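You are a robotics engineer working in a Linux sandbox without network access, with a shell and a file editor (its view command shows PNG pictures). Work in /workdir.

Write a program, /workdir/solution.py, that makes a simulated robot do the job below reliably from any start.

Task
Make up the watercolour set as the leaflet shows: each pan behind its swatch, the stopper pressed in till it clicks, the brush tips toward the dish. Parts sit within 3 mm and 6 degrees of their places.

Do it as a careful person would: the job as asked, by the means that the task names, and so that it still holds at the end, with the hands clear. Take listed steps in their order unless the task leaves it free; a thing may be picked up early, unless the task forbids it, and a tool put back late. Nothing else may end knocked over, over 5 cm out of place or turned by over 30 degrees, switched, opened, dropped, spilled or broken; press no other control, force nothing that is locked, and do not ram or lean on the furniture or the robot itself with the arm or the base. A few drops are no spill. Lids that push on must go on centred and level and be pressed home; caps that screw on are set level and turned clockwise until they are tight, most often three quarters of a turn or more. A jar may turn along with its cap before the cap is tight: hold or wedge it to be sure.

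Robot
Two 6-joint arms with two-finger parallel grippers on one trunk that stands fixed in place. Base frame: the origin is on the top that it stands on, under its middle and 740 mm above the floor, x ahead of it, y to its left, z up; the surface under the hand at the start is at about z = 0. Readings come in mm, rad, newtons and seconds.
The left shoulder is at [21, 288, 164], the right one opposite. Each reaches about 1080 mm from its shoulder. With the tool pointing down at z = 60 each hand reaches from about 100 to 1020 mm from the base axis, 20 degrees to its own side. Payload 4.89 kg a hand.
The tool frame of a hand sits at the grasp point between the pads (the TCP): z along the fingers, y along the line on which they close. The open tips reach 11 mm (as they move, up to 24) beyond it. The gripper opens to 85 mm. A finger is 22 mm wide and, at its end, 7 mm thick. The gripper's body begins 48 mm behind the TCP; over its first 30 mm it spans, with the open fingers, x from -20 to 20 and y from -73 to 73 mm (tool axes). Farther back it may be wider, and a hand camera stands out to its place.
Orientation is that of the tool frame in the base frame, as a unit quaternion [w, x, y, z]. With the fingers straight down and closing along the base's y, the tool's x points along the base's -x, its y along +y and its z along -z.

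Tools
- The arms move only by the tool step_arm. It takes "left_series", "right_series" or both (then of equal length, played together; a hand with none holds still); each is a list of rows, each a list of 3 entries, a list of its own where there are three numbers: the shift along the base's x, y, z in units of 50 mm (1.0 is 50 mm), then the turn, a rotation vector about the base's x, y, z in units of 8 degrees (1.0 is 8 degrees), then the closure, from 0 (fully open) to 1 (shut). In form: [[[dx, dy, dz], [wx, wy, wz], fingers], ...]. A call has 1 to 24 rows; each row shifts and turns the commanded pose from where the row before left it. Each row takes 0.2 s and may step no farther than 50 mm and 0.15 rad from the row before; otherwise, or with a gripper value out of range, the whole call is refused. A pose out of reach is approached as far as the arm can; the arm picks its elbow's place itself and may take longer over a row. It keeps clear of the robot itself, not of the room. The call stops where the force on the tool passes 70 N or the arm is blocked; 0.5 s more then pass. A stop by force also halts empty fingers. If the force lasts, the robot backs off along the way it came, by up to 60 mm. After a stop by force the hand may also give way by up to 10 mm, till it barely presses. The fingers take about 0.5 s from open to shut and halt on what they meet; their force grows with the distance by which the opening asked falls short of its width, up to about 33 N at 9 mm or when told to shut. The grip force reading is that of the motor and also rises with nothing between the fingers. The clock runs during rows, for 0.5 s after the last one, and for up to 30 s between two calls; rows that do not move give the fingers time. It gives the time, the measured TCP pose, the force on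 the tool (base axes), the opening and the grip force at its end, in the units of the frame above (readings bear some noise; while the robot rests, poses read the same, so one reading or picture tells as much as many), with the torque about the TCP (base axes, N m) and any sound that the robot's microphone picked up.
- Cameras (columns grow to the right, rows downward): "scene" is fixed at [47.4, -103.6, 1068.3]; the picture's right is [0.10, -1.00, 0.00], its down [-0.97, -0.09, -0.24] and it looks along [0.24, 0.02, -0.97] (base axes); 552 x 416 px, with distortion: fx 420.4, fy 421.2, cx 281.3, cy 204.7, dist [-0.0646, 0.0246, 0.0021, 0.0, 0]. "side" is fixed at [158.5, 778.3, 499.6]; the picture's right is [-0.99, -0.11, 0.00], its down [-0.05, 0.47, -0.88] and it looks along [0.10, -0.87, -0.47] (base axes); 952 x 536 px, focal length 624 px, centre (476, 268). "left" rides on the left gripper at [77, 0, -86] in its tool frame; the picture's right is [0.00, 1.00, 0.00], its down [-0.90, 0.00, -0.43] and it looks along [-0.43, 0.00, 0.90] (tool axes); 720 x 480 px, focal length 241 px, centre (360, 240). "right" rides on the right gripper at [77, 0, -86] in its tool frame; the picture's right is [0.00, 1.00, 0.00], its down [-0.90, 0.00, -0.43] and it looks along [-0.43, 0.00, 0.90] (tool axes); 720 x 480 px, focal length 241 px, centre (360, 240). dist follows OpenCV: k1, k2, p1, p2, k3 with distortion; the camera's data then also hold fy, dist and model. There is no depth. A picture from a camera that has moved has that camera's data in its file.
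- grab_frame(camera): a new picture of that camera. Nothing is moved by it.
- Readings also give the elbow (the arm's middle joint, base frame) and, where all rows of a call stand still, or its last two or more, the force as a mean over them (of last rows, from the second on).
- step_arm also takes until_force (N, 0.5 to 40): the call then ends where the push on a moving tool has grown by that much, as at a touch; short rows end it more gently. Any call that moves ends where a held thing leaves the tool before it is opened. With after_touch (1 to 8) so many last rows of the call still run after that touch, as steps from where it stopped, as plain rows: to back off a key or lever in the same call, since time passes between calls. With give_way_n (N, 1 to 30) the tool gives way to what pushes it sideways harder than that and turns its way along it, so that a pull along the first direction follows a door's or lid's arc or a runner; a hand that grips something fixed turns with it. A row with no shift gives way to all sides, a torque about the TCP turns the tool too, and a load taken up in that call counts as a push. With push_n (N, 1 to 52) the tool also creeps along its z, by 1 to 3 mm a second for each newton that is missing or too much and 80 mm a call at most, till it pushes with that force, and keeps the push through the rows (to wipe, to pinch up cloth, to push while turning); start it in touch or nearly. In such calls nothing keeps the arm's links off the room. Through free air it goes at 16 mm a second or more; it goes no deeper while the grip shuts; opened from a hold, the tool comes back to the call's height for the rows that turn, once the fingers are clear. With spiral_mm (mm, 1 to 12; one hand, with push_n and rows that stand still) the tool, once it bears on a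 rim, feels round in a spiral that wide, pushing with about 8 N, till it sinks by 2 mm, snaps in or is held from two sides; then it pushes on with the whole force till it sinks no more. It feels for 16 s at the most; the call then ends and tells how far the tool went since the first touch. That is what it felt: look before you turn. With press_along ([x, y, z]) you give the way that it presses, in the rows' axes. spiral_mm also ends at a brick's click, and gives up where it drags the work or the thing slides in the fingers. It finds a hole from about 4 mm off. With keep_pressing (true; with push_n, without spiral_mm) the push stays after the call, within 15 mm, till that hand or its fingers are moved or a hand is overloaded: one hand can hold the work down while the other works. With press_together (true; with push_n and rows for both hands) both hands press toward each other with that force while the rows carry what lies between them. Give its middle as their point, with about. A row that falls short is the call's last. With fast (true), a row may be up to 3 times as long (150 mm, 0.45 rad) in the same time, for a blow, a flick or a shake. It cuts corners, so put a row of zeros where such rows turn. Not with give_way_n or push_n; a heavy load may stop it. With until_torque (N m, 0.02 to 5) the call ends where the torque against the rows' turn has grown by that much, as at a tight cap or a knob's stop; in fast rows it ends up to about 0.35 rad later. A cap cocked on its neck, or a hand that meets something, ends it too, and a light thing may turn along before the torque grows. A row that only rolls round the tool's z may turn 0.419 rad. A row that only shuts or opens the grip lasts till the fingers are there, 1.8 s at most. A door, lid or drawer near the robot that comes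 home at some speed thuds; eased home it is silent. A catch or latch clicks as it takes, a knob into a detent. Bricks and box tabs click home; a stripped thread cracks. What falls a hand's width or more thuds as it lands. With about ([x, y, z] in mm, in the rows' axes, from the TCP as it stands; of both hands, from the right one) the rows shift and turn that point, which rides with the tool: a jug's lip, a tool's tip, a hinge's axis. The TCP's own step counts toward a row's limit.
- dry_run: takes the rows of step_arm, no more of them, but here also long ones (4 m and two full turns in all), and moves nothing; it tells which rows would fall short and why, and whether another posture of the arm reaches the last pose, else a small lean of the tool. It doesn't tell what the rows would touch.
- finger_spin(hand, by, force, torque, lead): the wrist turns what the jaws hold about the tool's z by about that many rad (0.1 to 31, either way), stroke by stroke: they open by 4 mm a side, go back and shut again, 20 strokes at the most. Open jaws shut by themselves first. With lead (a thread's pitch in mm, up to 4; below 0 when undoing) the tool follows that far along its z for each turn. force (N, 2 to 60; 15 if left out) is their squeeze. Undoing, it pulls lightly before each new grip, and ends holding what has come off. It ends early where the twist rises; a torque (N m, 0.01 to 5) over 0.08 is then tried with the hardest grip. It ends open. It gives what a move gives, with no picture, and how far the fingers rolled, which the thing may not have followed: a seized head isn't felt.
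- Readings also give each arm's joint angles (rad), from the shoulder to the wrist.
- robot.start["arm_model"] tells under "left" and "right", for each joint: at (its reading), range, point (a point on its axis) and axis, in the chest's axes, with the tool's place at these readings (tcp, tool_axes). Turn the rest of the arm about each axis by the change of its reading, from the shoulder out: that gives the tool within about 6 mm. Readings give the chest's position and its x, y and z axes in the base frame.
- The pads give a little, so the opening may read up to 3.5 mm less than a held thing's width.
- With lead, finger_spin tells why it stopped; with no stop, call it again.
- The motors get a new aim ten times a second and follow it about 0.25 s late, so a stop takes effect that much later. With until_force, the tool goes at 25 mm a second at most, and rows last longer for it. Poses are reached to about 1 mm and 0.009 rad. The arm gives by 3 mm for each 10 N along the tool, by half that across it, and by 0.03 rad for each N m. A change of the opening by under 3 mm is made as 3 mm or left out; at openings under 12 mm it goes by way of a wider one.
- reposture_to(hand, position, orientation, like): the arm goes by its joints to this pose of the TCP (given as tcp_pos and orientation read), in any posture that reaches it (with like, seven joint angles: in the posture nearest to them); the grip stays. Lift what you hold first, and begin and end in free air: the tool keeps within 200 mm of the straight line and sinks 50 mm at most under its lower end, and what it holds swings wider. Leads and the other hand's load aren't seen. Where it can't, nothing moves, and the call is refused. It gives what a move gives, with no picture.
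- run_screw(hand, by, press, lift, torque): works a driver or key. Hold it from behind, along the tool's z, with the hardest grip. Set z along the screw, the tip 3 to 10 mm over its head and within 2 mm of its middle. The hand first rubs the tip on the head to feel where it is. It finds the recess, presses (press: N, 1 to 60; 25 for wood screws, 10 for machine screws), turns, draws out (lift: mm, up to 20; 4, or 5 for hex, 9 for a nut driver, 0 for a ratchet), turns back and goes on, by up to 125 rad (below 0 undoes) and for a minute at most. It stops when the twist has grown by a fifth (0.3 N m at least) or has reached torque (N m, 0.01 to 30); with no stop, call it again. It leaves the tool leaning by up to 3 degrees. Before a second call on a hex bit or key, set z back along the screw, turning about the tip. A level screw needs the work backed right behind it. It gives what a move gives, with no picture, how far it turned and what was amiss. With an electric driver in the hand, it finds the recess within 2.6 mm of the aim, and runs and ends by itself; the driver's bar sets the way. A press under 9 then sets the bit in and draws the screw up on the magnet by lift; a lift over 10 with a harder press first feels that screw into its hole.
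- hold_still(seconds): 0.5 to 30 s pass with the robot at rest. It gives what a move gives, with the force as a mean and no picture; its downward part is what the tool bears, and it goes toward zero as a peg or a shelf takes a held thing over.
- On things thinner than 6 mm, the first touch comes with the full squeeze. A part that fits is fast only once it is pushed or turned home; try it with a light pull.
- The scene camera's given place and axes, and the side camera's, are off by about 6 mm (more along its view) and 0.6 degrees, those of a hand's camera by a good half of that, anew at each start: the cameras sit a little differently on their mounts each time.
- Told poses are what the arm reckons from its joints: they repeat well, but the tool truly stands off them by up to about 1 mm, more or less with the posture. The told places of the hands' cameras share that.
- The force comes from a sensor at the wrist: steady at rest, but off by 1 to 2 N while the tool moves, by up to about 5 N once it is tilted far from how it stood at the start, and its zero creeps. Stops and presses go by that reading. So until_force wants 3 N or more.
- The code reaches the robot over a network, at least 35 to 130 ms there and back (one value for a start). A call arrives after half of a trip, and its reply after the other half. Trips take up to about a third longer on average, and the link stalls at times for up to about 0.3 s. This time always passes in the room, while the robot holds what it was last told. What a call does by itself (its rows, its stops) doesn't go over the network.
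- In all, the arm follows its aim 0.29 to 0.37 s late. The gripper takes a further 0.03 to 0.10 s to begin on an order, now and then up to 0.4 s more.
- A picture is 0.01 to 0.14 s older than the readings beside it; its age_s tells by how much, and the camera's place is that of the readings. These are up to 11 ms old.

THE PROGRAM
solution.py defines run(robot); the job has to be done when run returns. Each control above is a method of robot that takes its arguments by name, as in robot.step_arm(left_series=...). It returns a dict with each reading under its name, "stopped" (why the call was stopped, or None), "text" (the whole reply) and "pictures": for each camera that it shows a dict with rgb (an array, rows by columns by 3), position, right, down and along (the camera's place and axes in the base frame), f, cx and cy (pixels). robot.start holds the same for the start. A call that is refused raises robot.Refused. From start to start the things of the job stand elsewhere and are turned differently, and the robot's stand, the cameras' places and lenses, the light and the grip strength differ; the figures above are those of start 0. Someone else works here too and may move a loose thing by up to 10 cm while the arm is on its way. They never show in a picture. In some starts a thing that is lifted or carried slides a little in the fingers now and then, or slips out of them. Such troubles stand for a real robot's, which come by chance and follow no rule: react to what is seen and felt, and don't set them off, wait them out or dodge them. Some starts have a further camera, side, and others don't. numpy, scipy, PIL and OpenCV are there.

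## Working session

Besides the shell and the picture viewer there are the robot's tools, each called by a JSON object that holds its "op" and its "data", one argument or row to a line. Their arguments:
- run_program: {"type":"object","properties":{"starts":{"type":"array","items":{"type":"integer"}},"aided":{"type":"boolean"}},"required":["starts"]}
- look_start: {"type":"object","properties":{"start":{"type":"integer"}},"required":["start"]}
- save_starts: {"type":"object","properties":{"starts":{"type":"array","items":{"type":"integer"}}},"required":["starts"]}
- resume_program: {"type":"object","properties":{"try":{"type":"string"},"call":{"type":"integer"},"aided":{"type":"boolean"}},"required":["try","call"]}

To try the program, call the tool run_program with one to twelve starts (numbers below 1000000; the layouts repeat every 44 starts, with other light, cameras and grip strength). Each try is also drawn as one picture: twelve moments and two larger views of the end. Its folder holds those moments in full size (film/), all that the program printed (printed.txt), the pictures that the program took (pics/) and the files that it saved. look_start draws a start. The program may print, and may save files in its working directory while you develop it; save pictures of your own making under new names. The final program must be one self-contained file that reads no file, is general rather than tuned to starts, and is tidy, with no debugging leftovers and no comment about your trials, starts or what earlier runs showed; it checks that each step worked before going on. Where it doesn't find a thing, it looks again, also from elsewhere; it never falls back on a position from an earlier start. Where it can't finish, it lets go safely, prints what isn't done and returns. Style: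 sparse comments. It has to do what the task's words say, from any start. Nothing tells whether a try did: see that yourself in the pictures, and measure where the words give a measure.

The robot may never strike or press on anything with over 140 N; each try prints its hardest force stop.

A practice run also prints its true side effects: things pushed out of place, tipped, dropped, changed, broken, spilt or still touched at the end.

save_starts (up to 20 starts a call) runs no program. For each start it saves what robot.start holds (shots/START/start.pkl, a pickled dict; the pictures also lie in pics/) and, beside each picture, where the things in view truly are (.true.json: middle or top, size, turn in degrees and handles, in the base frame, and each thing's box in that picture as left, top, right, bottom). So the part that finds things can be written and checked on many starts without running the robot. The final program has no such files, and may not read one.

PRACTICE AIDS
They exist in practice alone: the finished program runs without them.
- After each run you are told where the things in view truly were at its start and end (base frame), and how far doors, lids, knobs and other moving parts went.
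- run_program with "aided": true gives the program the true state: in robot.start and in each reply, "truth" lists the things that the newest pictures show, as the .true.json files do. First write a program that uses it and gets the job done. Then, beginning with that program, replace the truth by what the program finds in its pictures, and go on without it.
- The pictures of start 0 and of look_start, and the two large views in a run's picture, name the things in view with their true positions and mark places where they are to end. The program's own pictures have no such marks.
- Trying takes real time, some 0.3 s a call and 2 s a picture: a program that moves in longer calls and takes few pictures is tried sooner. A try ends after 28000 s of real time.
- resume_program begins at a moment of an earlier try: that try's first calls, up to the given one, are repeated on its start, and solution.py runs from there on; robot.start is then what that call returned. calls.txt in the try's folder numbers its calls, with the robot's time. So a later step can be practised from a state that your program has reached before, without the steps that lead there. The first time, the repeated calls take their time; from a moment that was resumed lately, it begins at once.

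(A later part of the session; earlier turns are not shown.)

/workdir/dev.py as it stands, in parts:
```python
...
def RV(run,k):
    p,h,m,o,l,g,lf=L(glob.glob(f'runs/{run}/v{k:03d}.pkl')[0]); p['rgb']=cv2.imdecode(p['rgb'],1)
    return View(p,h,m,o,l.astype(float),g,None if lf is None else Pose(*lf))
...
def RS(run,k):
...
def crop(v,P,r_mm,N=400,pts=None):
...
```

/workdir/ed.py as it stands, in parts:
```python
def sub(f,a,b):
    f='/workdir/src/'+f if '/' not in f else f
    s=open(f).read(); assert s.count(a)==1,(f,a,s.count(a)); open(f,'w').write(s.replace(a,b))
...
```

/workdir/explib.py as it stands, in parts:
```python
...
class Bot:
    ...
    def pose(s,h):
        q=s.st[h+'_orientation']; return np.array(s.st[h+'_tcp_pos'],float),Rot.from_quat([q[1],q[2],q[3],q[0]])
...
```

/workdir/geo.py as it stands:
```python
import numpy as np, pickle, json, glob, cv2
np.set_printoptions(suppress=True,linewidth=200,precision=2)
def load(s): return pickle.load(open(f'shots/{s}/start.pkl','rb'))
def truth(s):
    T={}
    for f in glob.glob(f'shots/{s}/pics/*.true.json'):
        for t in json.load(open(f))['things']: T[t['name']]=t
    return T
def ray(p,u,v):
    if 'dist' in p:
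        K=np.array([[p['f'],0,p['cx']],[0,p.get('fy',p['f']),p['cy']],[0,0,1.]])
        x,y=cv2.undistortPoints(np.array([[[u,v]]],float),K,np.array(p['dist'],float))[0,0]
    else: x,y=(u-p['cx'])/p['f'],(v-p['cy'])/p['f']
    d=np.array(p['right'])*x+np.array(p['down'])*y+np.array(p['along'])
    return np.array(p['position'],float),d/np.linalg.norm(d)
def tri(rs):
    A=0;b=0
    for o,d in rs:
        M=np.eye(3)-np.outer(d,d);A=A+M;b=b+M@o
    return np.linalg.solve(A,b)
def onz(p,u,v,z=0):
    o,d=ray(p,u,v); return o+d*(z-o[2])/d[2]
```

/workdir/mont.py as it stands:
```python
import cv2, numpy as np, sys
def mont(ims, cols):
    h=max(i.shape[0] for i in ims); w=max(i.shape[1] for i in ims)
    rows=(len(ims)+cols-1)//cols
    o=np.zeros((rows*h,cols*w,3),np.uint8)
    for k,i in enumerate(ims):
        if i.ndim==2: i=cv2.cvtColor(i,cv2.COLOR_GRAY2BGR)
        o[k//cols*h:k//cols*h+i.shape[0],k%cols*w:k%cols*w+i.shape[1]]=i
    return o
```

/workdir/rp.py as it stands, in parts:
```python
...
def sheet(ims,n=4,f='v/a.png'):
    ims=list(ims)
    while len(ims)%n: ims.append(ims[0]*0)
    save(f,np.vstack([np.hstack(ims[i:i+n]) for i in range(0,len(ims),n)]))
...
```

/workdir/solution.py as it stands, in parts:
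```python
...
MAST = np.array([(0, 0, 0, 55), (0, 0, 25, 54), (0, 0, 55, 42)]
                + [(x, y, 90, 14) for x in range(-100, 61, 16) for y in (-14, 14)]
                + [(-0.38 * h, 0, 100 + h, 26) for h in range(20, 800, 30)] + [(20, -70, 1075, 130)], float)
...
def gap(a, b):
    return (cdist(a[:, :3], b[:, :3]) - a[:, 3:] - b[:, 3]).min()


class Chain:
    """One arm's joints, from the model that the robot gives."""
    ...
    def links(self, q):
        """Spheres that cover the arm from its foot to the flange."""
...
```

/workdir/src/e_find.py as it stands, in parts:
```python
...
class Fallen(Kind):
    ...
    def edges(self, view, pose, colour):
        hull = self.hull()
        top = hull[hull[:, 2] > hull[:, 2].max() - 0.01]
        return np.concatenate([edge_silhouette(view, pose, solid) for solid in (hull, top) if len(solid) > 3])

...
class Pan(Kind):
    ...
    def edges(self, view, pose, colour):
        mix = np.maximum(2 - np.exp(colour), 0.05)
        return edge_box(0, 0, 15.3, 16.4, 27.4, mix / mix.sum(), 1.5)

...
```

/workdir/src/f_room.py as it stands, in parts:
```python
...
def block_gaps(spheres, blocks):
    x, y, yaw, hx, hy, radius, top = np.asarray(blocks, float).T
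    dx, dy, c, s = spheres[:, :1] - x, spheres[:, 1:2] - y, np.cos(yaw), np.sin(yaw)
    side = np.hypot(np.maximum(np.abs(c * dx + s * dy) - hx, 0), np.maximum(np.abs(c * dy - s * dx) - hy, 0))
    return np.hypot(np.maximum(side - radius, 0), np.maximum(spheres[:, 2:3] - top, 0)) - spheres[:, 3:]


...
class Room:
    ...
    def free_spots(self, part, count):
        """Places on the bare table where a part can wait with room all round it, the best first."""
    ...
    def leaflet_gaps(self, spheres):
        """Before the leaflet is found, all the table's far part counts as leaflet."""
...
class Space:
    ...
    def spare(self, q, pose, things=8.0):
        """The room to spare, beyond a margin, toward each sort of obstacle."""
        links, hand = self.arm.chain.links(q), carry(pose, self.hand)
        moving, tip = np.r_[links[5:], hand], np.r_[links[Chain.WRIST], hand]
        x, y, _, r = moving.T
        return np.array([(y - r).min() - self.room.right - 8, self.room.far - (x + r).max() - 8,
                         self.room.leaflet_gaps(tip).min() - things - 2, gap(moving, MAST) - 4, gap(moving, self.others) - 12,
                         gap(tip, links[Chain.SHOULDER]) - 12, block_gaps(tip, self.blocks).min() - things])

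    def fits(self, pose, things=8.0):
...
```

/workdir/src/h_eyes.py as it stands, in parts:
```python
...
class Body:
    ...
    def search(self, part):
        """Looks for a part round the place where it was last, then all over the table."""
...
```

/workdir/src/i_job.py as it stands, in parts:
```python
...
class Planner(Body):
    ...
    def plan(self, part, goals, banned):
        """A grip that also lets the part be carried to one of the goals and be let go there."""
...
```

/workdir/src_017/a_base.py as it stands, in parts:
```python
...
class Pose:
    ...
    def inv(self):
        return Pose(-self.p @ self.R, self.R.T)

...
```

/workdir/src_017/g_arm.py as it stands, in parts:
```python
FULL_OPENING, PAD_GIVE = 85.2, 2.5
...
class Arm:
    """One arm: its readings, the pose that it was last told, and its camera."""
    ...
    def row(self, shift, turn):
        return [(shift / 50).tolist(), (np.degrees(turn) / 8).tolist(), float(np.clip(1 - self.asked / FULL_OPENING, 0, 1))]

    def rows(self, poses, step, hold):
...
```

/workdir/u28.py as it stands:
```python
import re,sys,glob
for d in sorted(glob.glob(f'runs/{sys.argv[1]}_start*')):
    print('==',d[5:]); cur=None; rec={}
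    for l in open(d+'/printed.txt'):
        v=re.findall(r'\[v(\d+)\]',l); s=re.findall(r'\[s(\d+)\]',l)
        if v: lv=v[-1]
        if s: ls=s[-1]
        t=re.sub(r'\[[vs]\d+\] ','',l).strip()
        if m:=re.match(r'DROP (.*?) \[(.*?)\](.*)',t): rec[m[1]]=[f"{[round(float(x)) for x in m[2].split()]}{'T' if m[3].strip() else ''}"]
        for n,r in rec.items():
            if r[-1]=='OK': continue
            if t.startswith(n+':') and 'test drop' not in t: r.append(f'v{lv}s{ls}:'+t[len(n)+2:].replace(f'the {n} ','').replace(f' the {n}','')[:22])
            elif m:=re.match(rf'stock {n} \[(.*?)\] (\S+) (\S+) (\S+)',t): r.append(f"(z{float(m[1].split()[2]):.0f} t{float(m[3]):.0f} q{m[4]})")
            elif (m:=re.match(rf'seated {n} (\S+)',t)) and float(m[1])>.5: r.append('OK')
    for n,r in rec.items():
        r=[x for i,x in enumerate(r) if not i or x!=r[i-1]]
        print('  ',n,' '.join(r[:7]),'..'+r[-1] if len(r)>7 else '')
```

```bash
cd /workdir; python u28.py 018; for s in 44 46 48 51 53 55; do echo == $s; sed 's/\[[vs][0-9]*\] //g' runs/018_start$s/printed.txt | grep -E "^(fallen|Not done|The set|The .* is not|Stopped|Looking|[a-z]+( [a-z]+)?: )" | grep -v "test drop" | cut -c1-150 | uniq -c | head -30; done
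```

```text
== 018_start44
   orange pan [314, 36, 50]T (z18 t0 q1.0) OK 
   red pan [368, 4, 28]T (z18 t0 q1.0) OK 
   brown pan [320, 52, 50]T OK 
   grey pan [317, -50, 50]T (z18 t0 q1.0) OK 
   pot [301, -392, 50] (z0 t0 q0.95) OK 
   dish [265, -139, 28]T (z12 t0 q0.87) OK 
   right rest [252, -26, 28]T (z12 t0 q1.0) 
   back brush [368, -167, 88]T (z22 t4 q0.76) OK 
   front brush [344, -107, 89]T (z0 t0 q0.83) v124s41:there is no way to gri (z0 t0 q0.96) v126s44:there is no way to gri (z0 t0 q0.96) v128s47:there is no way to gri ..v194s143:there is no way to gri
== 018_start46
   orange pan [237, 243, 49] (z0 t0 q1.0) OK 
   teal pan [372, 129, 50] (z-0 t0 q1.0) OK 
   beige pan [280, 117, 50]T (z-0 t0 q1.0) OK 
   brown pan [449, 131, 50] (z-0 t0 q1.0) OK 
   right rest [287, -185, 49] (z-0 t0 q0.99) OK 
   back brush [442, -233, 80] (z18 t0 q0.89) OK 
== 018_start48
   purple pan [429, 46, 50]T v32s5:near search failed OK 
   blue pan [424, 235, 49] (z0 t0 q1.0) OK 
   brown pan [421, 294, 50] (z0 t0 q1.0) OK 
   grey pan [322, 127, 50]T (z0 t0 q1.0) OK 
   pot [402, -89, 50]T (z18 t0 q0.78) OK 
   stopper [388, -158, 68] (z0 t0 q0.97) OK 
   left rest [384, -315, 79] (z0 t0 q0.99) OK 
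   front brush [388, -59, 90]T v115s32:near search failed (z-0 t0 q0.98) v128s39:there is no way to gri (z-0 t0 q0.97) v130s42:there is no way to gri (z-0 t0 q0.94) ..v175s108:there is no way to gri
== 018_start51
   yellow pan [354, 173, 50] (z-0 t0 q1.0) OK 
   orange pan [328, 78, 50]T (z18 t0 q1.0) OK 
   black pan [421, 236, 50] (z-0 t0 q1.0) OK 
   stopper [396, -180, 65] (z0 t0 q0.99) OK 
   left rest [302, 89, 50]T (z18 t0 q0.97) OK 
   right rest [413, -17, 50]T OK 
   front brush [459, -171, 84] (z24 t0 q0.9) OK 
== 018_start53
   red pan [436, 147, 50] OK 
   green pan [417, 105, 51] (z0 t0 q1.0) OK 
   brown pan [439, 100, 50] (z-0 t0 q1.0) OK 
   grey pan [284, -18, 50]T (z0 t0 q1.0) OK 
   pot [403, -137, 28]T (z-0 t0 q0.95) OK 
   right rest [342, -59, 80]T (z23 t10 q0.87) OK 
   back brush [316, -15, 97]T (z18 t0 q0.87) v117s34:there is no way to gri (z18 t0 q0.75) v120s37:there is no way to gri (z18 t0 q0.9) v122s40:there is no way to gri ..OK
   front brush [459, -219, 84] v144s66:near search failed v154s68:near search failed (z21 t3 q0.87) v158s71:there is no way to gri v161s72:near search failed 
== 018_start55
   pink pan [380, 82, 50]T (z-0 t0 q1.0) OK 
   blue pan [370, -28, 28]T (z12 t0 q1.0) OK 
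   teal pan [317, 108, 28]T (z12 t0 q1.0) OK 
   brown pan [317, 27, 28]T (z12 t0 q1.0) OK 
   pot [354, -89, 50]T (z18 t0 q0.86) OK 
   dish [266, -88, 28]T (z12 t0 q0.94) OK 
   back brush [381, -158, 84] (z17 t13 q0.83) OK 
   front brush [238, 35, 96]T (z22 t5 q0.83) OK 
== 44
      1 fallen brown pan [15. 31. 20.] [324.13 111.12  -0.  ] 43.47 0.0 0.91 [ 0.   -0.38]
      1 left rest: stopped in row 14 (right hand): the held thing left the tool; the commanded pose is now the measured one
      1 fallen left rest [24. 62. 14.] [ 304.1  -109.91   18.  ] 34.3 0.0 0.88 [ 0.   -0.29]
     35 front brush: there is no way to grip the front brush
      1 Not done: front brush.
== 46
      1 The set is made up.
== 48
      1 purple pan: near search failed
      1 front brush: near search failed
      1 fallen purple pan [20. 31. 15.] [497.54  61.79  -0.  ] 16.69 0.0 0.93 [0. 0.]
     24 front brush: there is no way to grip the front brush
      1 Not done: front brush.
== 51
      1 black pan: the black pan is not where it was
      1 fallen right rest [24. 62. 14.] [475.51 -13.32  -0.  ] 17.73 0.0 0.85 [ 0.   -0.23]
      1 The set is made up.
== 53
      1 fallen red pan [15. 31. 20.] [414.66 147.87  -0.  ] -109.71 0.0 0.96 [0.  0.1]
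     11 back brush: there is no way to grip the back brush
      2 front brush: near search failed
      1 front brush: there is no way to grip the front brush
      1 front brush: near search failed
      1 Not done: front brush.
== 55
      1 The set is made up.
```

```bash
cd /workdir && cat > u36.py <<'E'
from rp import *
import dev
Arm.can_follow=lambda s,l:True
ims=[]
for s,sn,i,ks in [('44',41,18,(123,124)),('48',39,18,(127,128)),('53',71,18,(157,158))]:
    J=RS('018_start'+s,sn); part=J.room.parts[i]; J.use=lambda a,p=0:None
    print(s,part.name,part.pose.p,np.degrees(part.pose.tilt),'in tray',J.room.tray.inv()(part.pose.p),np.degrees((J.room.tray.inv()@part.pose).yaw))
    for goals in ([J.room.tray@part.place],J.room.free_spots(part,3)):
        t=time.time(); g=J.plan(part,goals,set())
        print('   ',len(goals),None if g is None else (g.key,g.held.inv().p,g.opening),round(time.time()-t,1))
    for k in ks:
        v=RV('018_start'+s,k); ims.append(crop(v,part.pose.p,130,480,part.pose(part.kind.edges(v,part.pose,None)[:,:3])))
sheet([ims[i] for i in (0,2,4,1,3,5)],3)
E
python u36.py
```

```text
44 front brush [ 468.57 -133.35    0.  ] 1.728759873446386e-05 in tray [ 82.56 163.45   0.  ] 8.660010784654983
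    1 None 1.0
    3 None 1.1
48 front brush [542.   -91.32  -0.  ] 6.3890569402603996e-06 in tray [ 91.06 187.54  -0.  ] 4.77089732275452
    1 None 1.1
    3 None 1.1
53 front brush [339.04 -43.83  20.79] 2.8879876523776593 in tray [ -5.43 -15.56  20.79] -3.9566806444577436
    1 None 1.0
    3 None 1.1
```

View /workdir/v/a.png

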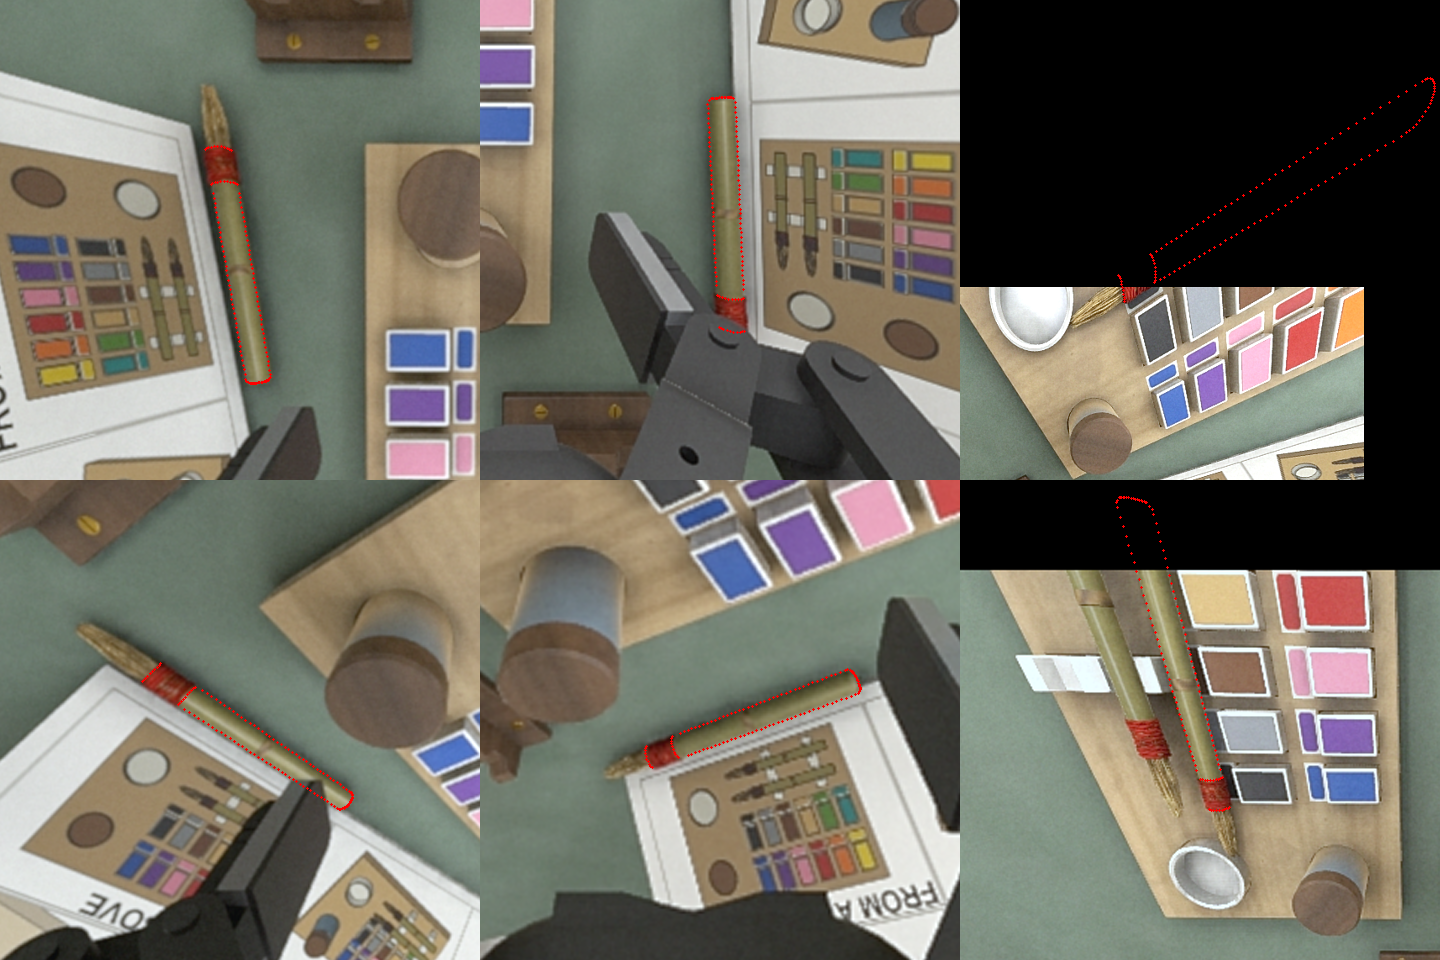

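```bash
cd /workdir && ls runs | sed 's/_.*//' | uniq -c | tr '\n' ' '; echo; grep -l -E "left the tool|slipped out" runs/*/printed.txt; grep -h -E -B6 -A3 "^(\[[vs][0-9]+\] )*[a-z ]+: .*(left the tool|slipped out)" runs/018_start44/printed.txt | cut -c1-200; echo; python st.py 016 | head -70
```

```text
      1 003       1 004       1 005      10 006       2 007       2 008       1 009       1 010       6 011       2 012       1 013       8 014       8 015      12 016       6 017       6 018 
runs/004_start0/printed.txt
runs/014_start1/printed.txt
runs/014_start6/printed.txt
runs/016_start23/printed.txt
runs/017_start44/printed.txt
runs/018_start44/printed.txt
press [0.49 0.2  0.87] [-1.6  1.3  3.8] True
[s27] plan left rest ('right', -90, 0) 0 27.0 670.3 True
[v95] pre left rest 1.0 70 [-0.14  0.32  0.  ]
grip 14.1 [-0.4  1.3  1.8] at [-0.3  -0.15 -0.05]
[v96] held 1.0 [-0.24  0.18 32.35] bias [ 0.01  0.05 -0.19] [ 0.31 -0.02  0.03]
STOP 685.5 [286.6 -91.   81.6] stopped in row 14 (right hand): the held thing left the tool; the commanded pose is now the measured one
left rest: stopped in row 14 (right hand): the held thing left the tool; the commanded pose is now the measured one
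[s28] [v97] [v98] fallen left rest [24. 62. 14.] [ 304.1  -109.91   18.  ] 34.3 0.0 0.88 [ 0.   -0.29]
[s29] plan left rest ('right', -90, 0) 0 31.0 692.7 False
[v99] pre left rest 0.93 142 [ 0.09 -0.17 -0.  ]

== 016_start1 retries 4/19
    v29 purple pan pre 0.0 [0. 0.]
    v29 (left,0,0p0) purple pan: the purple pan is not where it was
    v97 (right,180,0p0) The set is made up.
== 016_start13 retries 3/19
    v79 right rest pre 0.0 [0. 0.]
    v79 (right,90,-12p0) right rest: the right rest is not where it was
    v96 (right,180,0p0) The set is made up.
== 016_start17 retries 4/19
    v60 pink pan hand 0.96 slid [ 0.5 -0.   0.3] [-0. -4. -0.]
    v98 grey pan pre 0.22 [-3.3 -1.4]
    v98 (left,180,12p0) grey pan: the grey pan is not where it was
    v102 grey pan pre 0.66 [-2.6 -1.7]
    v102 (right,0,0p0) grey pan: the fingers missed the grey pan
    v105 grey pan pre 0.38 [-0.8 -2.6]
    v105 (right,0,-12p0) grey pan: the grey pan is not where it was
    v108 grey pan pre 0.52 [-1.6 -0. ]
    v108 (right,0,0p0) grey pan: the grey pan is not where it was
    v111 grey pan pre 0.38 [0.5 0. ]
    v111 (right,0,0p0) grey pan: the grey pan is not where it was
    v163 seated pot 0.33 5  seated 0.33 [-3.9 -2.8  0. ] 0.0
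    v164 seated stopper 0.9 seated 0.9 [ 1.9  0.4 -0. ] -0.41
    v164 seated pot 0.19 18 seated 0.19 [-2.3 -0.4  0. ] 0.03
    v165 seated stopper 0.9 seated 0.98 [ 1.7  0.6 -0. ] -0.35
    v166 blue pan pre 1.0 [ 0.9 -2.3]
    v171 (right,0,0p0) The set is made up.
== 016_start21 retries 3/19
    v92 (right,180,0p0) The set is made up.
== 016_start22 retries 1/19
    v89 (right,180,0p0) The set is made up.
== 016_start23 retries 0/19
    v77 STOP 486.0 [221.1  73.5  59.5] stopped in row 3 (right hand): the held thing left the tool; the commanded pose is now the measured one
    v77 (right,-90,0p0) right rest: stopped in row 3 (right hand): the held thing left the tool; the commanded pose is now the measured one
    v92 (right,180,0p0) The set is made up.
== 016_start24 retries 1/19
    v90 (right,180,0p0) The set is made up.
== 016_start26 retries 2/19
    v57 black pan pre 0.0 [0. 0.]
    v57 (left,180,0p0) black pan: the black pan is not where it was
    v93 (right,180,0p0) The set is made up.
== 016_start27 retries 4/19
    v66 pot hand 0.56 slid [-0.  0.  0.] [-0.  0. -0.]
    v86 back brush hand 0.82 slid [ 0.2  0.  -3.8] [-0.  3. -0.]
    v92 (right,0,0p0) The set is made up.
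== 016_start28 retries 1/19
    v63 pot held 0.52
    v90 (right,180,0p0) The set is made up.
== 016_start29 retries 2/19
    v90 (right,180,0p0) The set is made up.
== 016_start31 retries 3/19
    v47 beige pan hand 1.0 slid [-0.5 -0.   0.8] [-0.  4. -0.]
    v56 grey pan hand 0.98 slid [-0.   0.  -2.5] [0. 0. 0.]
    v64 pot hand 0.84 slid [-0.1  0.  -9.8] [0. 0. 0.]
    v92 (right,180,0p0) The set is made up.
```

```bash
cd /workdir && for f in runs/014_start1 runs/014_start6 runs/017_start44 runs/016_start23; do echo == $f; grep -h -E -B5 -A4 "^(\[[vs][0-9]+\] )*[a-z ]+: .*(left the tool|slipped out)" $f/printed.txt | cut -c1-180 | head -14; done; echo; echo slides; grep -H "  hand " runs/01[4-8]_*/printed.txt | python -c "
import sys,re
for l in sys.stdin:
    m=re.search(r'slid \[(.*?)\]',l)
    if m:
        v=[float(x) for x in m[1].split()]
        if max(map(abs,v))>1.8: print(l.split('/')[1],re.search(r'\[v\d+\]',l)[0] if '[v' in l else '',v)
" | awk '{k=$1} k!=p || $NF!=q {print} {p=k;q=$NF}' | head -50
```

```text
== runs/014_start1
[v37] pre pink pan 1.0 50 [ 0.15  3.45 -0.  ]
at [-0.46 -0.42 -0.47]
grip 28.9 [-0.71  1.05  5.77]
[v38] held 1.0 [ 1.    0.5  32.16] bias [-0.18  0.01  0.27] [ 0.07  1.6  -0.11]
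STOP 255.5 [323.9  33.2  73.2] stopped in row 3 (left hand): the held thing left the tool; the commanded pose is now the measured one
pink pan: stopped in row 3 (left hand): the held thing left the tool; the commanded pose is now the measured one
[v39] [v40] stock purple pan [367.12 182.77   0.  ] -4.91 1.0 0.06
stock green pan [308.01 182.6    0.  ] 62.1 1.0 0.33
stock grey pan [209.31 168.24  -0.  ] 66.01 1.0 0.05
[v41] stock purple pan [367.13 182.77   0.  ] -4.87 1.0 0.06
== runs/014_start6
[v70] pre grey pan 0.98 49 [-0.21  2.61 -0.  ]
at [-0.09 -0.22 -0.61]
grip 28.8 [-0.49  1.27  5.28]
[v71] held 1.0 [ 0.62 -0.03 31.92] bias [-0.19  0.01  0.37] [0.08 1.73 0.01]
STOP 489.0 [370.   53.6  68.9] stopped in row 3 (left hand): the held thing left the tool; the commanded pose is now the measured one
grey pan: stopped in row 3 (left hand): the held thing left the tool; the commanded pose is now the measured one
[v72] [v73] stock grey pan [373.05  50.86  18.  ] 91.15 0.68 0.25
[s15] plan grey pan ('left', 0, 0) 0 44.0 497.3 True
[v74] pre grey pan 0.96 48 [-0.31 -3.05 -0.  ]
at [ 0.11 -0.32  0.64]
== runs/017_start44
[s23] plan dish ('left', 285, 0) 0 61.0 550.4 True
[v83] pre dish 0.98 98 [-0.19 -0.65  0.  ]
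grip 46.4 [0.6 0.2 0.2] at [-0.05  0.12 -0.07]
[v84] held 0.84 [-0.38 -0.28 28.42] bias [-0.01 -0.01  0.04] [-0.04  0.01 -0.  ]
STOP 593.2 [ 237.3 -353.1   55.2] stopped in row 3 (left hand): the held thing left the tool; the commanded pose is now the measured one
dish: stopped in row 3 (left hand): the held thing left the tool; the commanded pose is now the measured one
[s24] [v85] [v86] stock left rest [ 260.39 -232.09    0.  ] 152.23 0.0 1.0 -0.1
stock dish [ 235.77 -354.07    0.  ] -0.72 0.0 0.95 -0.08
stock stopper [ 326.31 -369.81    0.  ] 0.64 0.0 0.9 -0.05
[s25] plan dish ('left', 270, 0) 0 61.0 601.9 True
== runs/016_start23
[s16] plan right rest ('right', -90, 0) 0 27.0 474.6 True
[v76] pre right rest 1.0 70 [ 0.68 -0.07 -0.  ]
grip 14.1 [ 0.2 -0.7 -1. ] at [-0.03 -0.12  0.19]
[v77] held 0.97 [ 0.1   0.38 32.81] bias [-0.02  0.05 -0.2 ] [ 0.33  0.01 -0.04]
STOP 486.0 [221.1  73.5  59.5] stopped in row 3 (right hand): the held thing left the tool; the commanded pose is now the measured one
right rest: stopped in row 3 (right hand): the held thing left the tool; the commanded pose is now the measured one
[v78] [v79] stock right rest [220.28  75.67   0.  ] 152.15 0.0 1.0 -0.1
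[s17] plan right rest ('left', 90, 0) 0 27.0 365.1 True
[v80] pre right rest 1.0 70 [-0.6  -0.53  0.  ]
grip 14.1 [-0.5  0.1  0.4] at [-0.26 -0.14 -0.01]

slides
014_start2  [0.16, -0.04, -2.15]
014_start2  [0.07, -0.01, -2.29]
014_start2  [0.11, -0.0, -2.25]
014_start4  [0.1, 0.03, -2.4]
014_start4  [-0.22, 0.02, -2.07]
014_start6  [0.87, -0.02, 2.0]
014_start6  [0.27, -0.06, -4.52]
014_start8  [0.25, -0.37, -13.61]
014_start8  [0.17, 0.11, -1.83]
015_start12  [0.15, 0.02, -2.8]
015_start12  [0.19, 0.02, -2.9]
015_start18  [-0.11, 0.05, -3.4]
015_start6  [0.02, -0.0, -2.26]
015_start8  [0.08, -0.0, -1.88]
016_start27  [0.16, 0.0, -3.85]
016_start31  [-0.0, 0.04, -2.51]
016_start31  [-0.08, 0.04, -9.83]
017_start44  [-0.15, 0.06, -2.14]
017_start46  [0.11, -0.0, 1.91]
017_start46  [0.14, -0.03, 2.45]
017_start46  [0.19, -0.0, 1.81]
017_start46  [-0.01, 0.19, -2.97]
018_start44  [0.01, 0.13, -2.66]
018_start53  [0.0, 0.02, -2.44]
```

```bash
cd /workdir && python - <<'E'
from ed import *
sub('f_room.py','''        return np.array([(y - r).min() - self.room.right - 8, self.room.far - (x + r).max() - 8,
                         self.room.leaflet_gaps(tip).min() - things - 2, gap(moving, MAST) - 4, gap(moving, self.others) - 12,
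                         gap(tip, links[Chain.SHOULDER]) - 12, block_gaps(tip, self.blocks).min() - things])
''','''        gaps = ((y - r).min() - self.room.right, self.room.far - (x + r).max(), self.room.leaflet_gaps(tip).min(),
                gap(moving, MAST), gap(moving, self.others), gap(tip, links[Chain.SHOULDER]),
                block_gaps(tip, self.blocks).min())
        return np.subtract(gaps, (8, 8, things + 2, 4, 12, 12, things))
''')
sub('g_arm.py','''        return [(shift / 50).tolist(), (np.degrees(turn) / 8).tolist(), float(np.clip(1 - self.asked / FULL_OPENING, 0, 1))]
''','''        closure = float(np.clip(1 - self.asked / FULL_OPENING, 0, 1))
        return [(shift / 50).tolist(), (np.degrees(turn) / 8).tolist(), closure]
''')
E
python build.py; awk 'length>120{print FILENAME": "FNR": "length}' solution.py; python -m pyflakes solution.py 2>&1 | head; wc solution.py; cp -r src src_018; python build.py xdbg.py; python -c "import solution"; du -sh runs; df -h /workdir | tail -1
```

```text
python3.13: No module named pyflakes
 1852 10855 86003 solution.py
6.4G	runs
/dev/vda        252G  8.1G   74G  10% /
```

{"op": "run_program", "data": {
  "starts": [45,47,49,50,52,54,56,58,59,60,62,63]
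}}

```text
start 45: the program ran to its end; ended at 696 s after 547 calls; force stops 0; side effects: none; picture: runs/019_start45/film.png
truly, at the start (base frame, mm): yellow paint pan middle [130.0, 183.0, 8.0], turned -52.0 degrees; orange paint pan middle [128.0, 234.0, 8.0], turned -81.0 degrees; red paint pan middle [316.0, 284.0, 8.0], turned -91.0 degrees; pink paint pan middle [247.0, 380.0, 8.0], turned -85.0 degrees; purple paint pan middle [367.0, 184.0, 8.0], turned -5.0 degrees; blue paint pan middle [197.0, 387.0, 8.0], turned -101.0 degrees; teal paint pan middle [262.0, 280.0, 8.0], turned -63.0 degrees; green paint pan middle [308.0, 183.0, 8.0], turned -118.0 degrees; beige paint pan middle [177.0, 281.0, 8.0], turned -101.0 degrees; brown paint pan middle [256.0, 337.0, 8.0], turned -88.0 degrees; grey paint pan middle [210.0, 169.0, 8.0], turned -114.0 degrees; black paint pan middle [222.0, 231.0, 8.0], turned -131.0 degrees; mixing dish middle [91.0, -235.0, 9.0], turned -93.0 degrees; water pot middle [34.0, -155.0, 21.0], turned 70.0 degrees; brush rest middle [118.0, 65.0, 12.0], turned -164.0 degrees; small cane brush middle [343.0, -252.0, 24.0], turned -90.0 degrees
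truly, at the end (base frame, mm): yellow paint pan middle [319.0, 108.0, 20.0], turned 90.0 degrees; orange paint pan middle [319.0, 81.0, 20.0], turned 90.0 degrees; red paint pan middle [319.0, 54.0, 20.0], turned -89.0 degrees; pink paint pan middle [319.0, 27.0, 20.0], turned -90.0 degrees; purple paint pan middle [320.0, 0.0, 20.0], turned -90.0 degrees; blue paint pan middle [319.0, -27.0, 20.0], turned -90.0 degrees; teal paint pan middle [267.0, 108.0, 20.0], turned -90.0 degrees; green paint pan middle [267.0, 81.0, 20.0], turned -90.0 degrees; beige paint pan middle [267.0, 54.0, 20.0], turned -90.0 degrees; brown paint pan middle [268.0, 27.0, 20.0], turned -90.0 degrees; grey paint pan middle [267.0, 0.0, 20.0], turned -90.0 degrees; black paint pan middle [267.0, -27.0, 20.0], turned 90.0 degrees; mixing dish middle [215.0, -87.0, 22.0], turned -122.0 degrees; water pot middle [304.0, -87.0, 33.0], turned 122.0 degrees; brush rest middle [202.0, 88.0, 24.0], turned -90.0 degrees; small cane brush middle [217.0, 35.0, 36.0], turned -90.0 degrees
                                                                                                                                                                                                                                                                                                                                                                                                                                                                                                                                                                                                                                                                                                                                                                                                                                                                                                                                                                                                                                                                                                                                                                                                                                                                                                                                                                            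                                                                                                                                                                                                                                                                                                                                                                                                                                                                                                                                                                                                                                                                                                                                                                                                                                                                                                                                                                                                                                                                                                                                                                                                                   
end

start 47: the program ran to its end; ended at 602 s after 498 calls; force stops 0; side effects: none; picture: runs/019_start47/film.png
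truly, at the start (base frame, mm): yellow paint pan middle [486.0, 102.0, 8.0], turned -130.0 degrees; orange paint pan middle [292.0, 230.0, 8.0], turned -77.0 degrees; red paint pan middle [359.0, 184.0, 8.0], turned -129.0 degrees; pink paint pan middle [242.0, 229.0, 8.0], turned -98.0 degrees; purple paint pan middle [461.0, 170.0, 8.0], turned -113.0 degrees; blue paint pan middle [274.0, 341.0, 8.0], turned -105.0 degrees; teal paint pan middle [359.0, 300.0, 8.0], turned 22.0 degrees; green paint pan middle [415.0, 268.0, 8.0], turned -73.0 degrees; beige paint pan middle [172.0, 181.0, 8.0], turned -72.0 degrees; brown paint pan middle [471.0, 309.0, 8.0], turned -68.0 degrees; grey paint pan middle [232.0, 87.0, 8.0], turned -92.0 degrees; black paint pan middle [283.0, 155.0, 8.0], turned -88.0 degrees; mixing dish middle [217.0, -323.0, 9.0], turned -107.0 degrees; water pot middle [219.0, -217.0, 21.0], turned 131.0 degrees; brush rest middle [350.0, -367.0, 12.0], turned 90.0 degrees; small cane brush middle [443.0, -252.0, 24.0], turned -90.0 degrees
truly, at the end (base frame, mm): yellow paint pan middle [419.0, 108.0, 20.0], turned -90.0 degrees; orange paint pan middle [419.0, 81.0, 20.0], turned 90.0 degrees; red paint pan middle [419.0, 55.0, 20.0], turned -90.0 degrees; pink paint pan middle [419.0, 28.0, 20.0], turned -90.0 degrees; purple paint pan middle [419.0, 0.0, 20.0], turned 90.0 degrees; blue paint pan middle [419.0, -27.0, 20.0], turned 90.0 degrees; teal paint pan middle [367.0, 108.0, 20.0], turned 90.0 degrees; green paint pan middle [367.0, 82.0, 20.0], turned 90.0 degrees; beige paint pan middle [367.0, 54.0, 20.0], turned 90.0 degrees; brown paint pan middle [367.0, 28.0, 20.0], turned -90.0 degrees; grey paint pan middle [367.0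, 0.0, 20.0], turned -90.0 degrees; black paint pan middle [367.0, -26.0, 20.0], turned -90.0 degrees; mixing dish middle [315.0, -88.0, 21.0], turned -77.0 degrees; water pot middle [403.0, -87.0, 33.0], turned 31.0 degrees; brush rest middle [302.0, 88.0, 24.0], turned -90.0 degrees; small cane brush middle [317.0, 36.0, 36.0], turned -90.0 degrees
                                                                                                                                                                                                                                                                                                                                                                                                                                                                                                                                                                                                                                                                                                                                                                                                                                                                                                                                                                                                                                                                                                                                                                                                                                                                                                                                                                                                                                                                                                                                                                                                                                                                                                                                                                                                                                                                                                                                                                                                                                                                                                                               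                                                                                                                                                                                                                                                                                                                                                                                                                                                                
end

start 49: the program ran to its end; ended at 652 s after 512 calls; force stops 0; side effects: none; picture: runs/019_start49/film.png
truly, at the start (base frame, mm): yellow paint pan middle [294.0, 214.0, 8.0], turned -80.0 degrees; orange paint pan middle [108.0, 161.0, 8.0], turned -77.0 degrees; red paint pan middle [429.0, 299.0, 8.0], turned -93.0 degrees; pink paint pan middle [320.0, 381.0, 8.0], turned -7.0 degrees; purple paint pan middle [250.0, 278.0, 8.0], turned -57.0 degrees; blue paint pan middle [124.0, 325.0, 8.0], turned -82.0 degrees; teal paint pan middle [313.0, 333.0, 8.0], turned -69.0 degrees; green paint pan middle [418.0, 217.0, 8.0], turned -103.0 degrees; beige paint pan middle [215.0, 358.0, 8.0], turned -73.0 degrees; brown paint pan middle [445.0, 400.0, 8.0], turned -101.0 degrees; grey paint pan middle [347.0, 218.0, 8.0], turned -133.0 degrees; black paint pan middle [199.0, 289.0, 8.0], turned -94.0 degrees; mixing dish middle [176.0, -235.0, 9.0], turned 140.0 degrees; water pot middle [257.0, -366.0, 21.0], turned 145.0 degrees; brush rest middle [323.0, -156.0, 12.0], turned -73.0 degrees; small cane brush middle [393.0, -202.0, 24.0], turned -90.0 degrees
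truly, at the end (base frame, mm): yellow paint pan middle [369.0, 158.0, 20.0], turned 90.0 degrees; orange paint pan middle [369.0, 131.0, 20.0], turned 89.0 degrees; red paint pan middle [369.0, 104.0, 20.0], turned -90.0 degrees; pink paint pan middle [369.0, 77.0, 20.0], turned -89.0 degrees; purple paint pan middle [369.0, 50.0, 20.0], turned -90.0 degrees; blue paint pan middle [369.0, 23.0, 20.0], turned -90.0 degrees; teal paint pan middle [317.0, 158.0, 20.0], turned 89.0 degrees; green paint pan middle [317.0, 131.0, 20.0], turned -90.0 degrees; beige paint pan middle [317.0, 104.0, 20.0], turned -90.0 degrees; brown paint pan middle [317.0, 77.0, 20.0], turned -90.0 degrees; grey paint pan middle [317.0, 50.0, 20.0], turned 90.0 degrees; black paint pan middle [317.0, 23.0, 20.0], turned -90.0 degrees; mixing dish middle [266.0, -37.0, 22.0], turned 169.0 degrees; water pot middle [353.0, -37.0, 33.0], turned 144.0 degrees; brush rest middle [252.0, 76.0, 24.0], turned 90.0 degrees; small cane brush middle [237.0, 85.0, 36.0], turned -90.0 degrees
                                                                                                                                                                                                                                                                                                                                                                                                                                                                                                                                                                                                                                                                                                                                                                                                                                                                                                                                                                                                                                                                                                                                                                                                                                                                                                                                                                           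                                                                                                                                                                                                                                                                                                                                                                                                                                                                                                                                                                                                                                                                                                                                                                                                                                                                                                                                                                                                                                                                                                                                                                                                                    
end

start 50: the program ran to its end; ended at 687 s after 613 calls; force stops 0; side effects: none; picture: runs/019_start50/film.png
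truly, at the start (base frame, mm): yellow paint pan middle [352.0, 222.0, 8.0], turned -95.0 degrees; orange paint pan middle [286.0, 286.0, 8.0], turned -142.0 degrees; red paint pan middle [476.0, 326.0, 8.0], turned -99.0 degrees; pink paint pan middle [330.0, 434.0, 8.0], turned -58.0 degrees; purple paint pan middle [464.0, 229.0, 8.0], turned 108.0 degrees; blue paint pan middle [176.0, 395.0, 8.0], turned -73.0 degrees; teal paint pan middle [409.0, 332.0, 8.0], turned -83.0 degrees; green paint pan middle [351.0, 331.0, 8.0], turned -109.0 degrees; beige paint pan middle [189.0, 343.0, 8.0], turned -60.0 degrees; brown paint pan middle [444.0, 395.0, 8.0], turned -64.0 degrees; grey paint pan middle [218.0, 169.0, 8.0], turned -66.0 degrees; black paint pan middle [303.0, 213.0, 8.0], turned -99.0 degrees; mixing dish middle [348.0, -146.0, 9.0], turned -59.0 degrees; water pot middle [196.0, 49.0, 21.0], turned 75.0 degrees; brush rest middle [112.0, -236.0, 12.0], turned 111.0 degrees; small cane brush middle [443.0, -202.0, 24.0], turned -90.0 degrees
truly, at the end (base frame, mm): yellow paint pan middle [419.0, 157.0, 20.0], turned -89.0 degrees; orange paint pan middle [419.0, 130.0, 20.0], turned -90.0 degrees; red paint pan middle [419.0, 103.0, 20.0], turned -91.0 degrees; pink paint pan middle [419.0, 76.0, 20.0], turned -91.0 degrees; purple paint pan middle [419.0, 50.0, 20.0], turned 90.0 degrees; blue paint pan middle [419.0, 22.0, 20.0], turned 90.0 degrees; teal paint pan middle [367.0, 157.0, 20.0], turned -90.0 degrees; green paint pan middle [367.0, 130.0, 20.0], turned -90.0 degrees; beige paint pan middle [367.0, 103.0, 20.0], turned -90.0 degrees; brown paint pan middle [367.0, 76.0, 20.0], turned -90.0 degrees; grey paint pan middle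 [367.0, 50.0, 20.0], turned -89.0 degrees; black paint pan middle [367.0, 23.0, 20.0], turned -90.0 degrees; mixing dish middle [315.0, -38.0, 21.0], turned 151.0 degrees; water pot middle [403.0, -38.0, 33.0], turned 78.0 degrees; brush rest middle [302.0, 138.0, 24.0], turned 90.0 degrees; small cane brush middle [317.0, 84.0, 36.0], turned -91.0 degrees
                                                                                                                                                                                                                                                                                                                                                                                                                                                                                                                                                                                                                                                                                                                                                                                                                                                                                                                                                                                                                                                                                                                                                                                                                                                                                                                                                                                                                                                                                                                                                                                                                                                                                                                                                                                                                                                                                                                                                                                                                                                                                                                        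                                                                                                                                                                                                                                                                                                                                                                                                                                                                       
end

start 52: the program ran to its end; ended at 639 s after 512 calls; force stops 0; side effects: none; picture: runs/019_start52/film.png
truly, at the start (base frame, mm): yellow paint pan middle [169.0, 144.0, 8.0], turned -112.0 degrees; orange paint pan middle [110.0, 210.0, 8.0], turned -115.0 degrees; red paint pan middle [440.0, 234.0, 8.0], turned 116.0 degrees; pink paint pan middle [287.0, 401.0, 8.0], turned 96.0 degrees; purple paint pan middle [304.0, 240.0, 8.0], turned -101.0 degrees; blue paint pan middle [161.0, 344.0, 8.0], turned -156.0 degrees; teal paint pan middle [240.0, 284.0, 8.0], turned -106.0 degrees; green paint pan middle [353.0, 268.0, 8.0], turned -87.0 degrees; beige paint pan middle [124.0, 269.0, 8.0], turned -103.0 degrees; brown paint pan middle [402.0, 400.0, 8.0], turned -82.0 degrees; grey paint pan middle [111.0, 157.0, 8.0], turned -125.0 degrees; black paint pan middle [417.0, 299.0, 8.0], turned -125.0 degrees; mixing dish middle [240.0, -290.0, 9.0], turned -59.0 degrees; water pot middle [306.0, -368.0, 21.0], turned 95.0 degrees; brush rest middle [92.0, -27.0, 12.0], turned -63.0 degrees; small cane brush middle [393.0, -202.0, 24.0], turned -90.0 degrees
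truly, at the end (base frame, mm): yellow paint pan middle [369.0, 158.0, 20.0], turned -90.0 degrees; orange paint pan middle [369.0, 131.0, 20.0], turned 90.0 degrees; red paint pan middle [369.0, 104.0, 20.0], turned -90.0 degrees; pink paint pan middle [369.0, 77.0, 20.0], turned 90.0 degrees; purple paint pan middle [369.0, 50.0, 20.0], turned 91.0 degrees; blue paint pan middle [369.0, 23.0, 20.0], turned -90.0 degrees; teal paint pan middle [317.0, 158.0, 20.0], turned -90.0 degrees; green paint pan middle [317.0, 131.0, 20.0], turned 90.0 degrees; beige paint pan middle [317.0, 104.0, 20.0], turned -90.0 degrees; brown paint pan middle [317.0, 77.0, 20.0], turned -90.0 degrees; grey paint pan middle [317.0, 50.0, 20.0], turned -90.0 degrees; black paint pan middle [317.0, 23.0, 20.0], turned 90.0 degrees; mixing dish middle [266.0, -38.0, 21.0], turned -118.0 degrees; water pot middle [353.0, -38.0, 33.0], turned 96.0 degrees; brush rest middle [252.0, 138.0, 24.0], turned 90.0 degrees; small cane brush middle [268.0, 85.0, 36.0], turned -90.0 degrees
                                                                                                                                                                                                                                                                                                                                                                                                                                                                                                                                                                                                                                                                                                                                                                                                                                                                                                                                                                                                                                                                                                                                                                                                                                                                                                                                                                           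                                                                                                                                                                                                                                                                                                                                                                                                                                                                                                                                                                                                                                                                                                                                                                                                                                                                                                                                                                                                                                                                                                                                                                                                                    
end

start 54: the program ran to its end; ended at 607 s after 504 calls; force stops 0; side effects: none; picture: runs/019_start54/film.png
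truly, at the start (base frame, mm): yellow paint pan middle [329.0, 175.0, 8.0], turned -122.0 degrees; orange paint pan middle [221.0, 229.0, 8.0], turned 68.0 degrees; red paint pan middle [519.0, 215.0, 8.0], turned -79.0 degrees; pink paint pan middle [354.0, 356.0, 8.0], turned -61.0 degrees; purple paint pan middle [491.0, 62.0, 8.0], turned -116.0 degrees; blue paint pan middle [215.0, 328.0, 8.0], turned -95.0 degrees; teal paint pan middle [394.0, 161.0, 8.0], turned -65.0 degrees; green paint pan middle [489.0, 168.0, 8.0], turned -61.0 degrees; beige paint pan middle [193.0, 275.0, 8.0], turned -63.0 degrees; brown paint pan middle [506.0, 301.0, 8.0], turned -120.0 degrees; grey paint pan middle [279.0, 161.0, 8.0], turned 163.0 degrees; black paint pan middle [311.0, 258.0, 8.0], turned -108.0 degrees; mixing dish middle [148.0, -291.0, 9.0], turned -95.0 degrees; water pot middle [177.0, 4.0, 21.0], turned -37.0 degrees; brush rest middle [211.0, -226.0, 12.0], turned 162.0 degrees; small cane brush middle [443.0, -252.0, 24.0], turned -90.0 degrees
truly, at the end (base frame, mm): yellow paint pan middle [419.0, 107.0, 20.0], turned -90.0 degrees; orange paint pan middle [418.0, 80.0, 20.0], turned 90.0 degrees; red paint pan middle [418.0, 53.0, 20.0], turned 90.0 degrees; pink paint pan middle [419.0, 27.0, 20.0], turned -90.0 degrees; purple paint pan middle [419.0, 0.0, 20.0], turned -89.0 degrees; blue paint pan middle [419.0, -27.0, 20.0], turned 90.0 degrees; teal paint pan middle [366.0, 107.0, 20.0], turned 90.0 degrees; green paint pan middle [366.0, 80.0, 20.0], turned 90.0 degrees; beige paint pan middle [367.0, 53.0, 20.0], turned -90.0 degrees; brown paint pan middle [367.0, 26.0, 20.0], turned -90.0 degrees; grey paint pan middle [367.0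, 0.0, 20.0], turned 91.0 degrees; black paint pan middle [367.0, -27.0, 20.0], turned 90.0 degrees; mixing dish middle [316.0, -88.0, 21.0], turned -96.0 degrees; water pot middle [404.0, -88.0, 33.0], turned -39.0 degrees; brush rest middle [302.0, 87.0, 24.0], turned -90.0 degrees; small cane brush middle [288.0, 34.0, 36.0], turned -90.0 degrees
                                                                                                                                                                                                                                                                                                                                                                                                                                                                                                                                                                                                                                                                                                                                                                                                                                                                                                                                                                                                                                                                                                                                                                                                                                                                                                                                                                                                                                                                                                                                                                                                                                                                                                                                                                                                                                                                                                                                                                                                                                                                                                                                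                                                                                                                                                                                                                                                                                                                                                                                                                                                               
end

start 56: the program ran to its end; ended at 624 s after 508 calls; force stops 0; side effects: none; picture: runs/019_start56/film.png
truly, at the start (base frame, mm): yellow paint pan middle [229.0, 186.0, 8.0], turned -87.0 degrees; orange paint pan middle [262.0, 230.0, 8.0], turned -45.0 degrees; red paint pan middle [538.0, 208.0, 8.0], turned -101.0 degrees; pink paint pan middle [379.0, 344.0, 8.0], turned -74.0 degrees; purple paint pan middle [467.0, 184.0, 8.0], turned -114.0 degrees; blue paint pan middle [232.0, 325.0, 8.0], turned -111.0 degrees; teal paint pan middle [377.0, 270.0, 8.0], turned -91.0 degrees; green paint pan middle [426.0, 281.0, 8.0], turned 97.0 degrees; beige paint pan middle [399.0, 186.0, 8.0], turned -98.0 degrees; brown paint pan middle [505.0, 344.0, 8.0], turned -170.0 degrees; grey paint pan middle [162.0, 83.0, 8.0], turned -80.0 degrees; black paint pan middle [317.0, 193.0, 8.0], turned -131.0 degrees; mixing dish middle [145.0, -209.0, 9.0], turned -97.0 degrees; water pot middle [190.0, -386.0, 21.0], turned 157.0 degrees; brush rest middle [302.0, -205.0, 12.0], turned -5.0 degrees; small cane brush middle [443.0, -252.0, 24.0], turned -90.0 degrees
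truly, at the end (base frame, mm): yellow paint pan middle [419.0, 108.0, 20.0], turned 90.0 degrees; orange paint pan middle [419.0, 81.0, 20.0], turned 90.0 degrees; red paint pan middle [419.0, 54.0, 20.0], turned -90.0 degrees; pink paint pan middle [419.0, 27.0, 20.0], turned -90.0 degrees; purple paint pan middle [419.0, 0.0, 20.0], turned 90.0 degrees; blue paint pan middle [419.0, -27.0, 20.0], turned 90.0 degrees; teal paint pan middle [367.0, 108.0, 20.0], turned -90.0 degrees; green paint pan middle [367.0, 80.0, 20.0], turned -90.0 degrees; beige paint pan middle [367.0, 54.0, 20.0], turned 91.0 degrees; brown paint pan middle [367.0, 27.0, 20.0], turned 90.0 degrees; grey paint pan middle [367.0, 0.0, 20.0], turned -90.0 degrees; black paint pan middle [367.0, -27.0, 20.0], turned 90.0 degrees; mixing dish middle [316.0, -88.0, 21.0], turned -127.0 degrees; water pot middle [403.0, -88.0, 33.0], turned -149.0 degrees; brush rest middle [302.0, 26.0, 24.0], turned 90.0 degrees; small cane brush middle [318.0, 35.0, 36.0], turned -90.0 degrees
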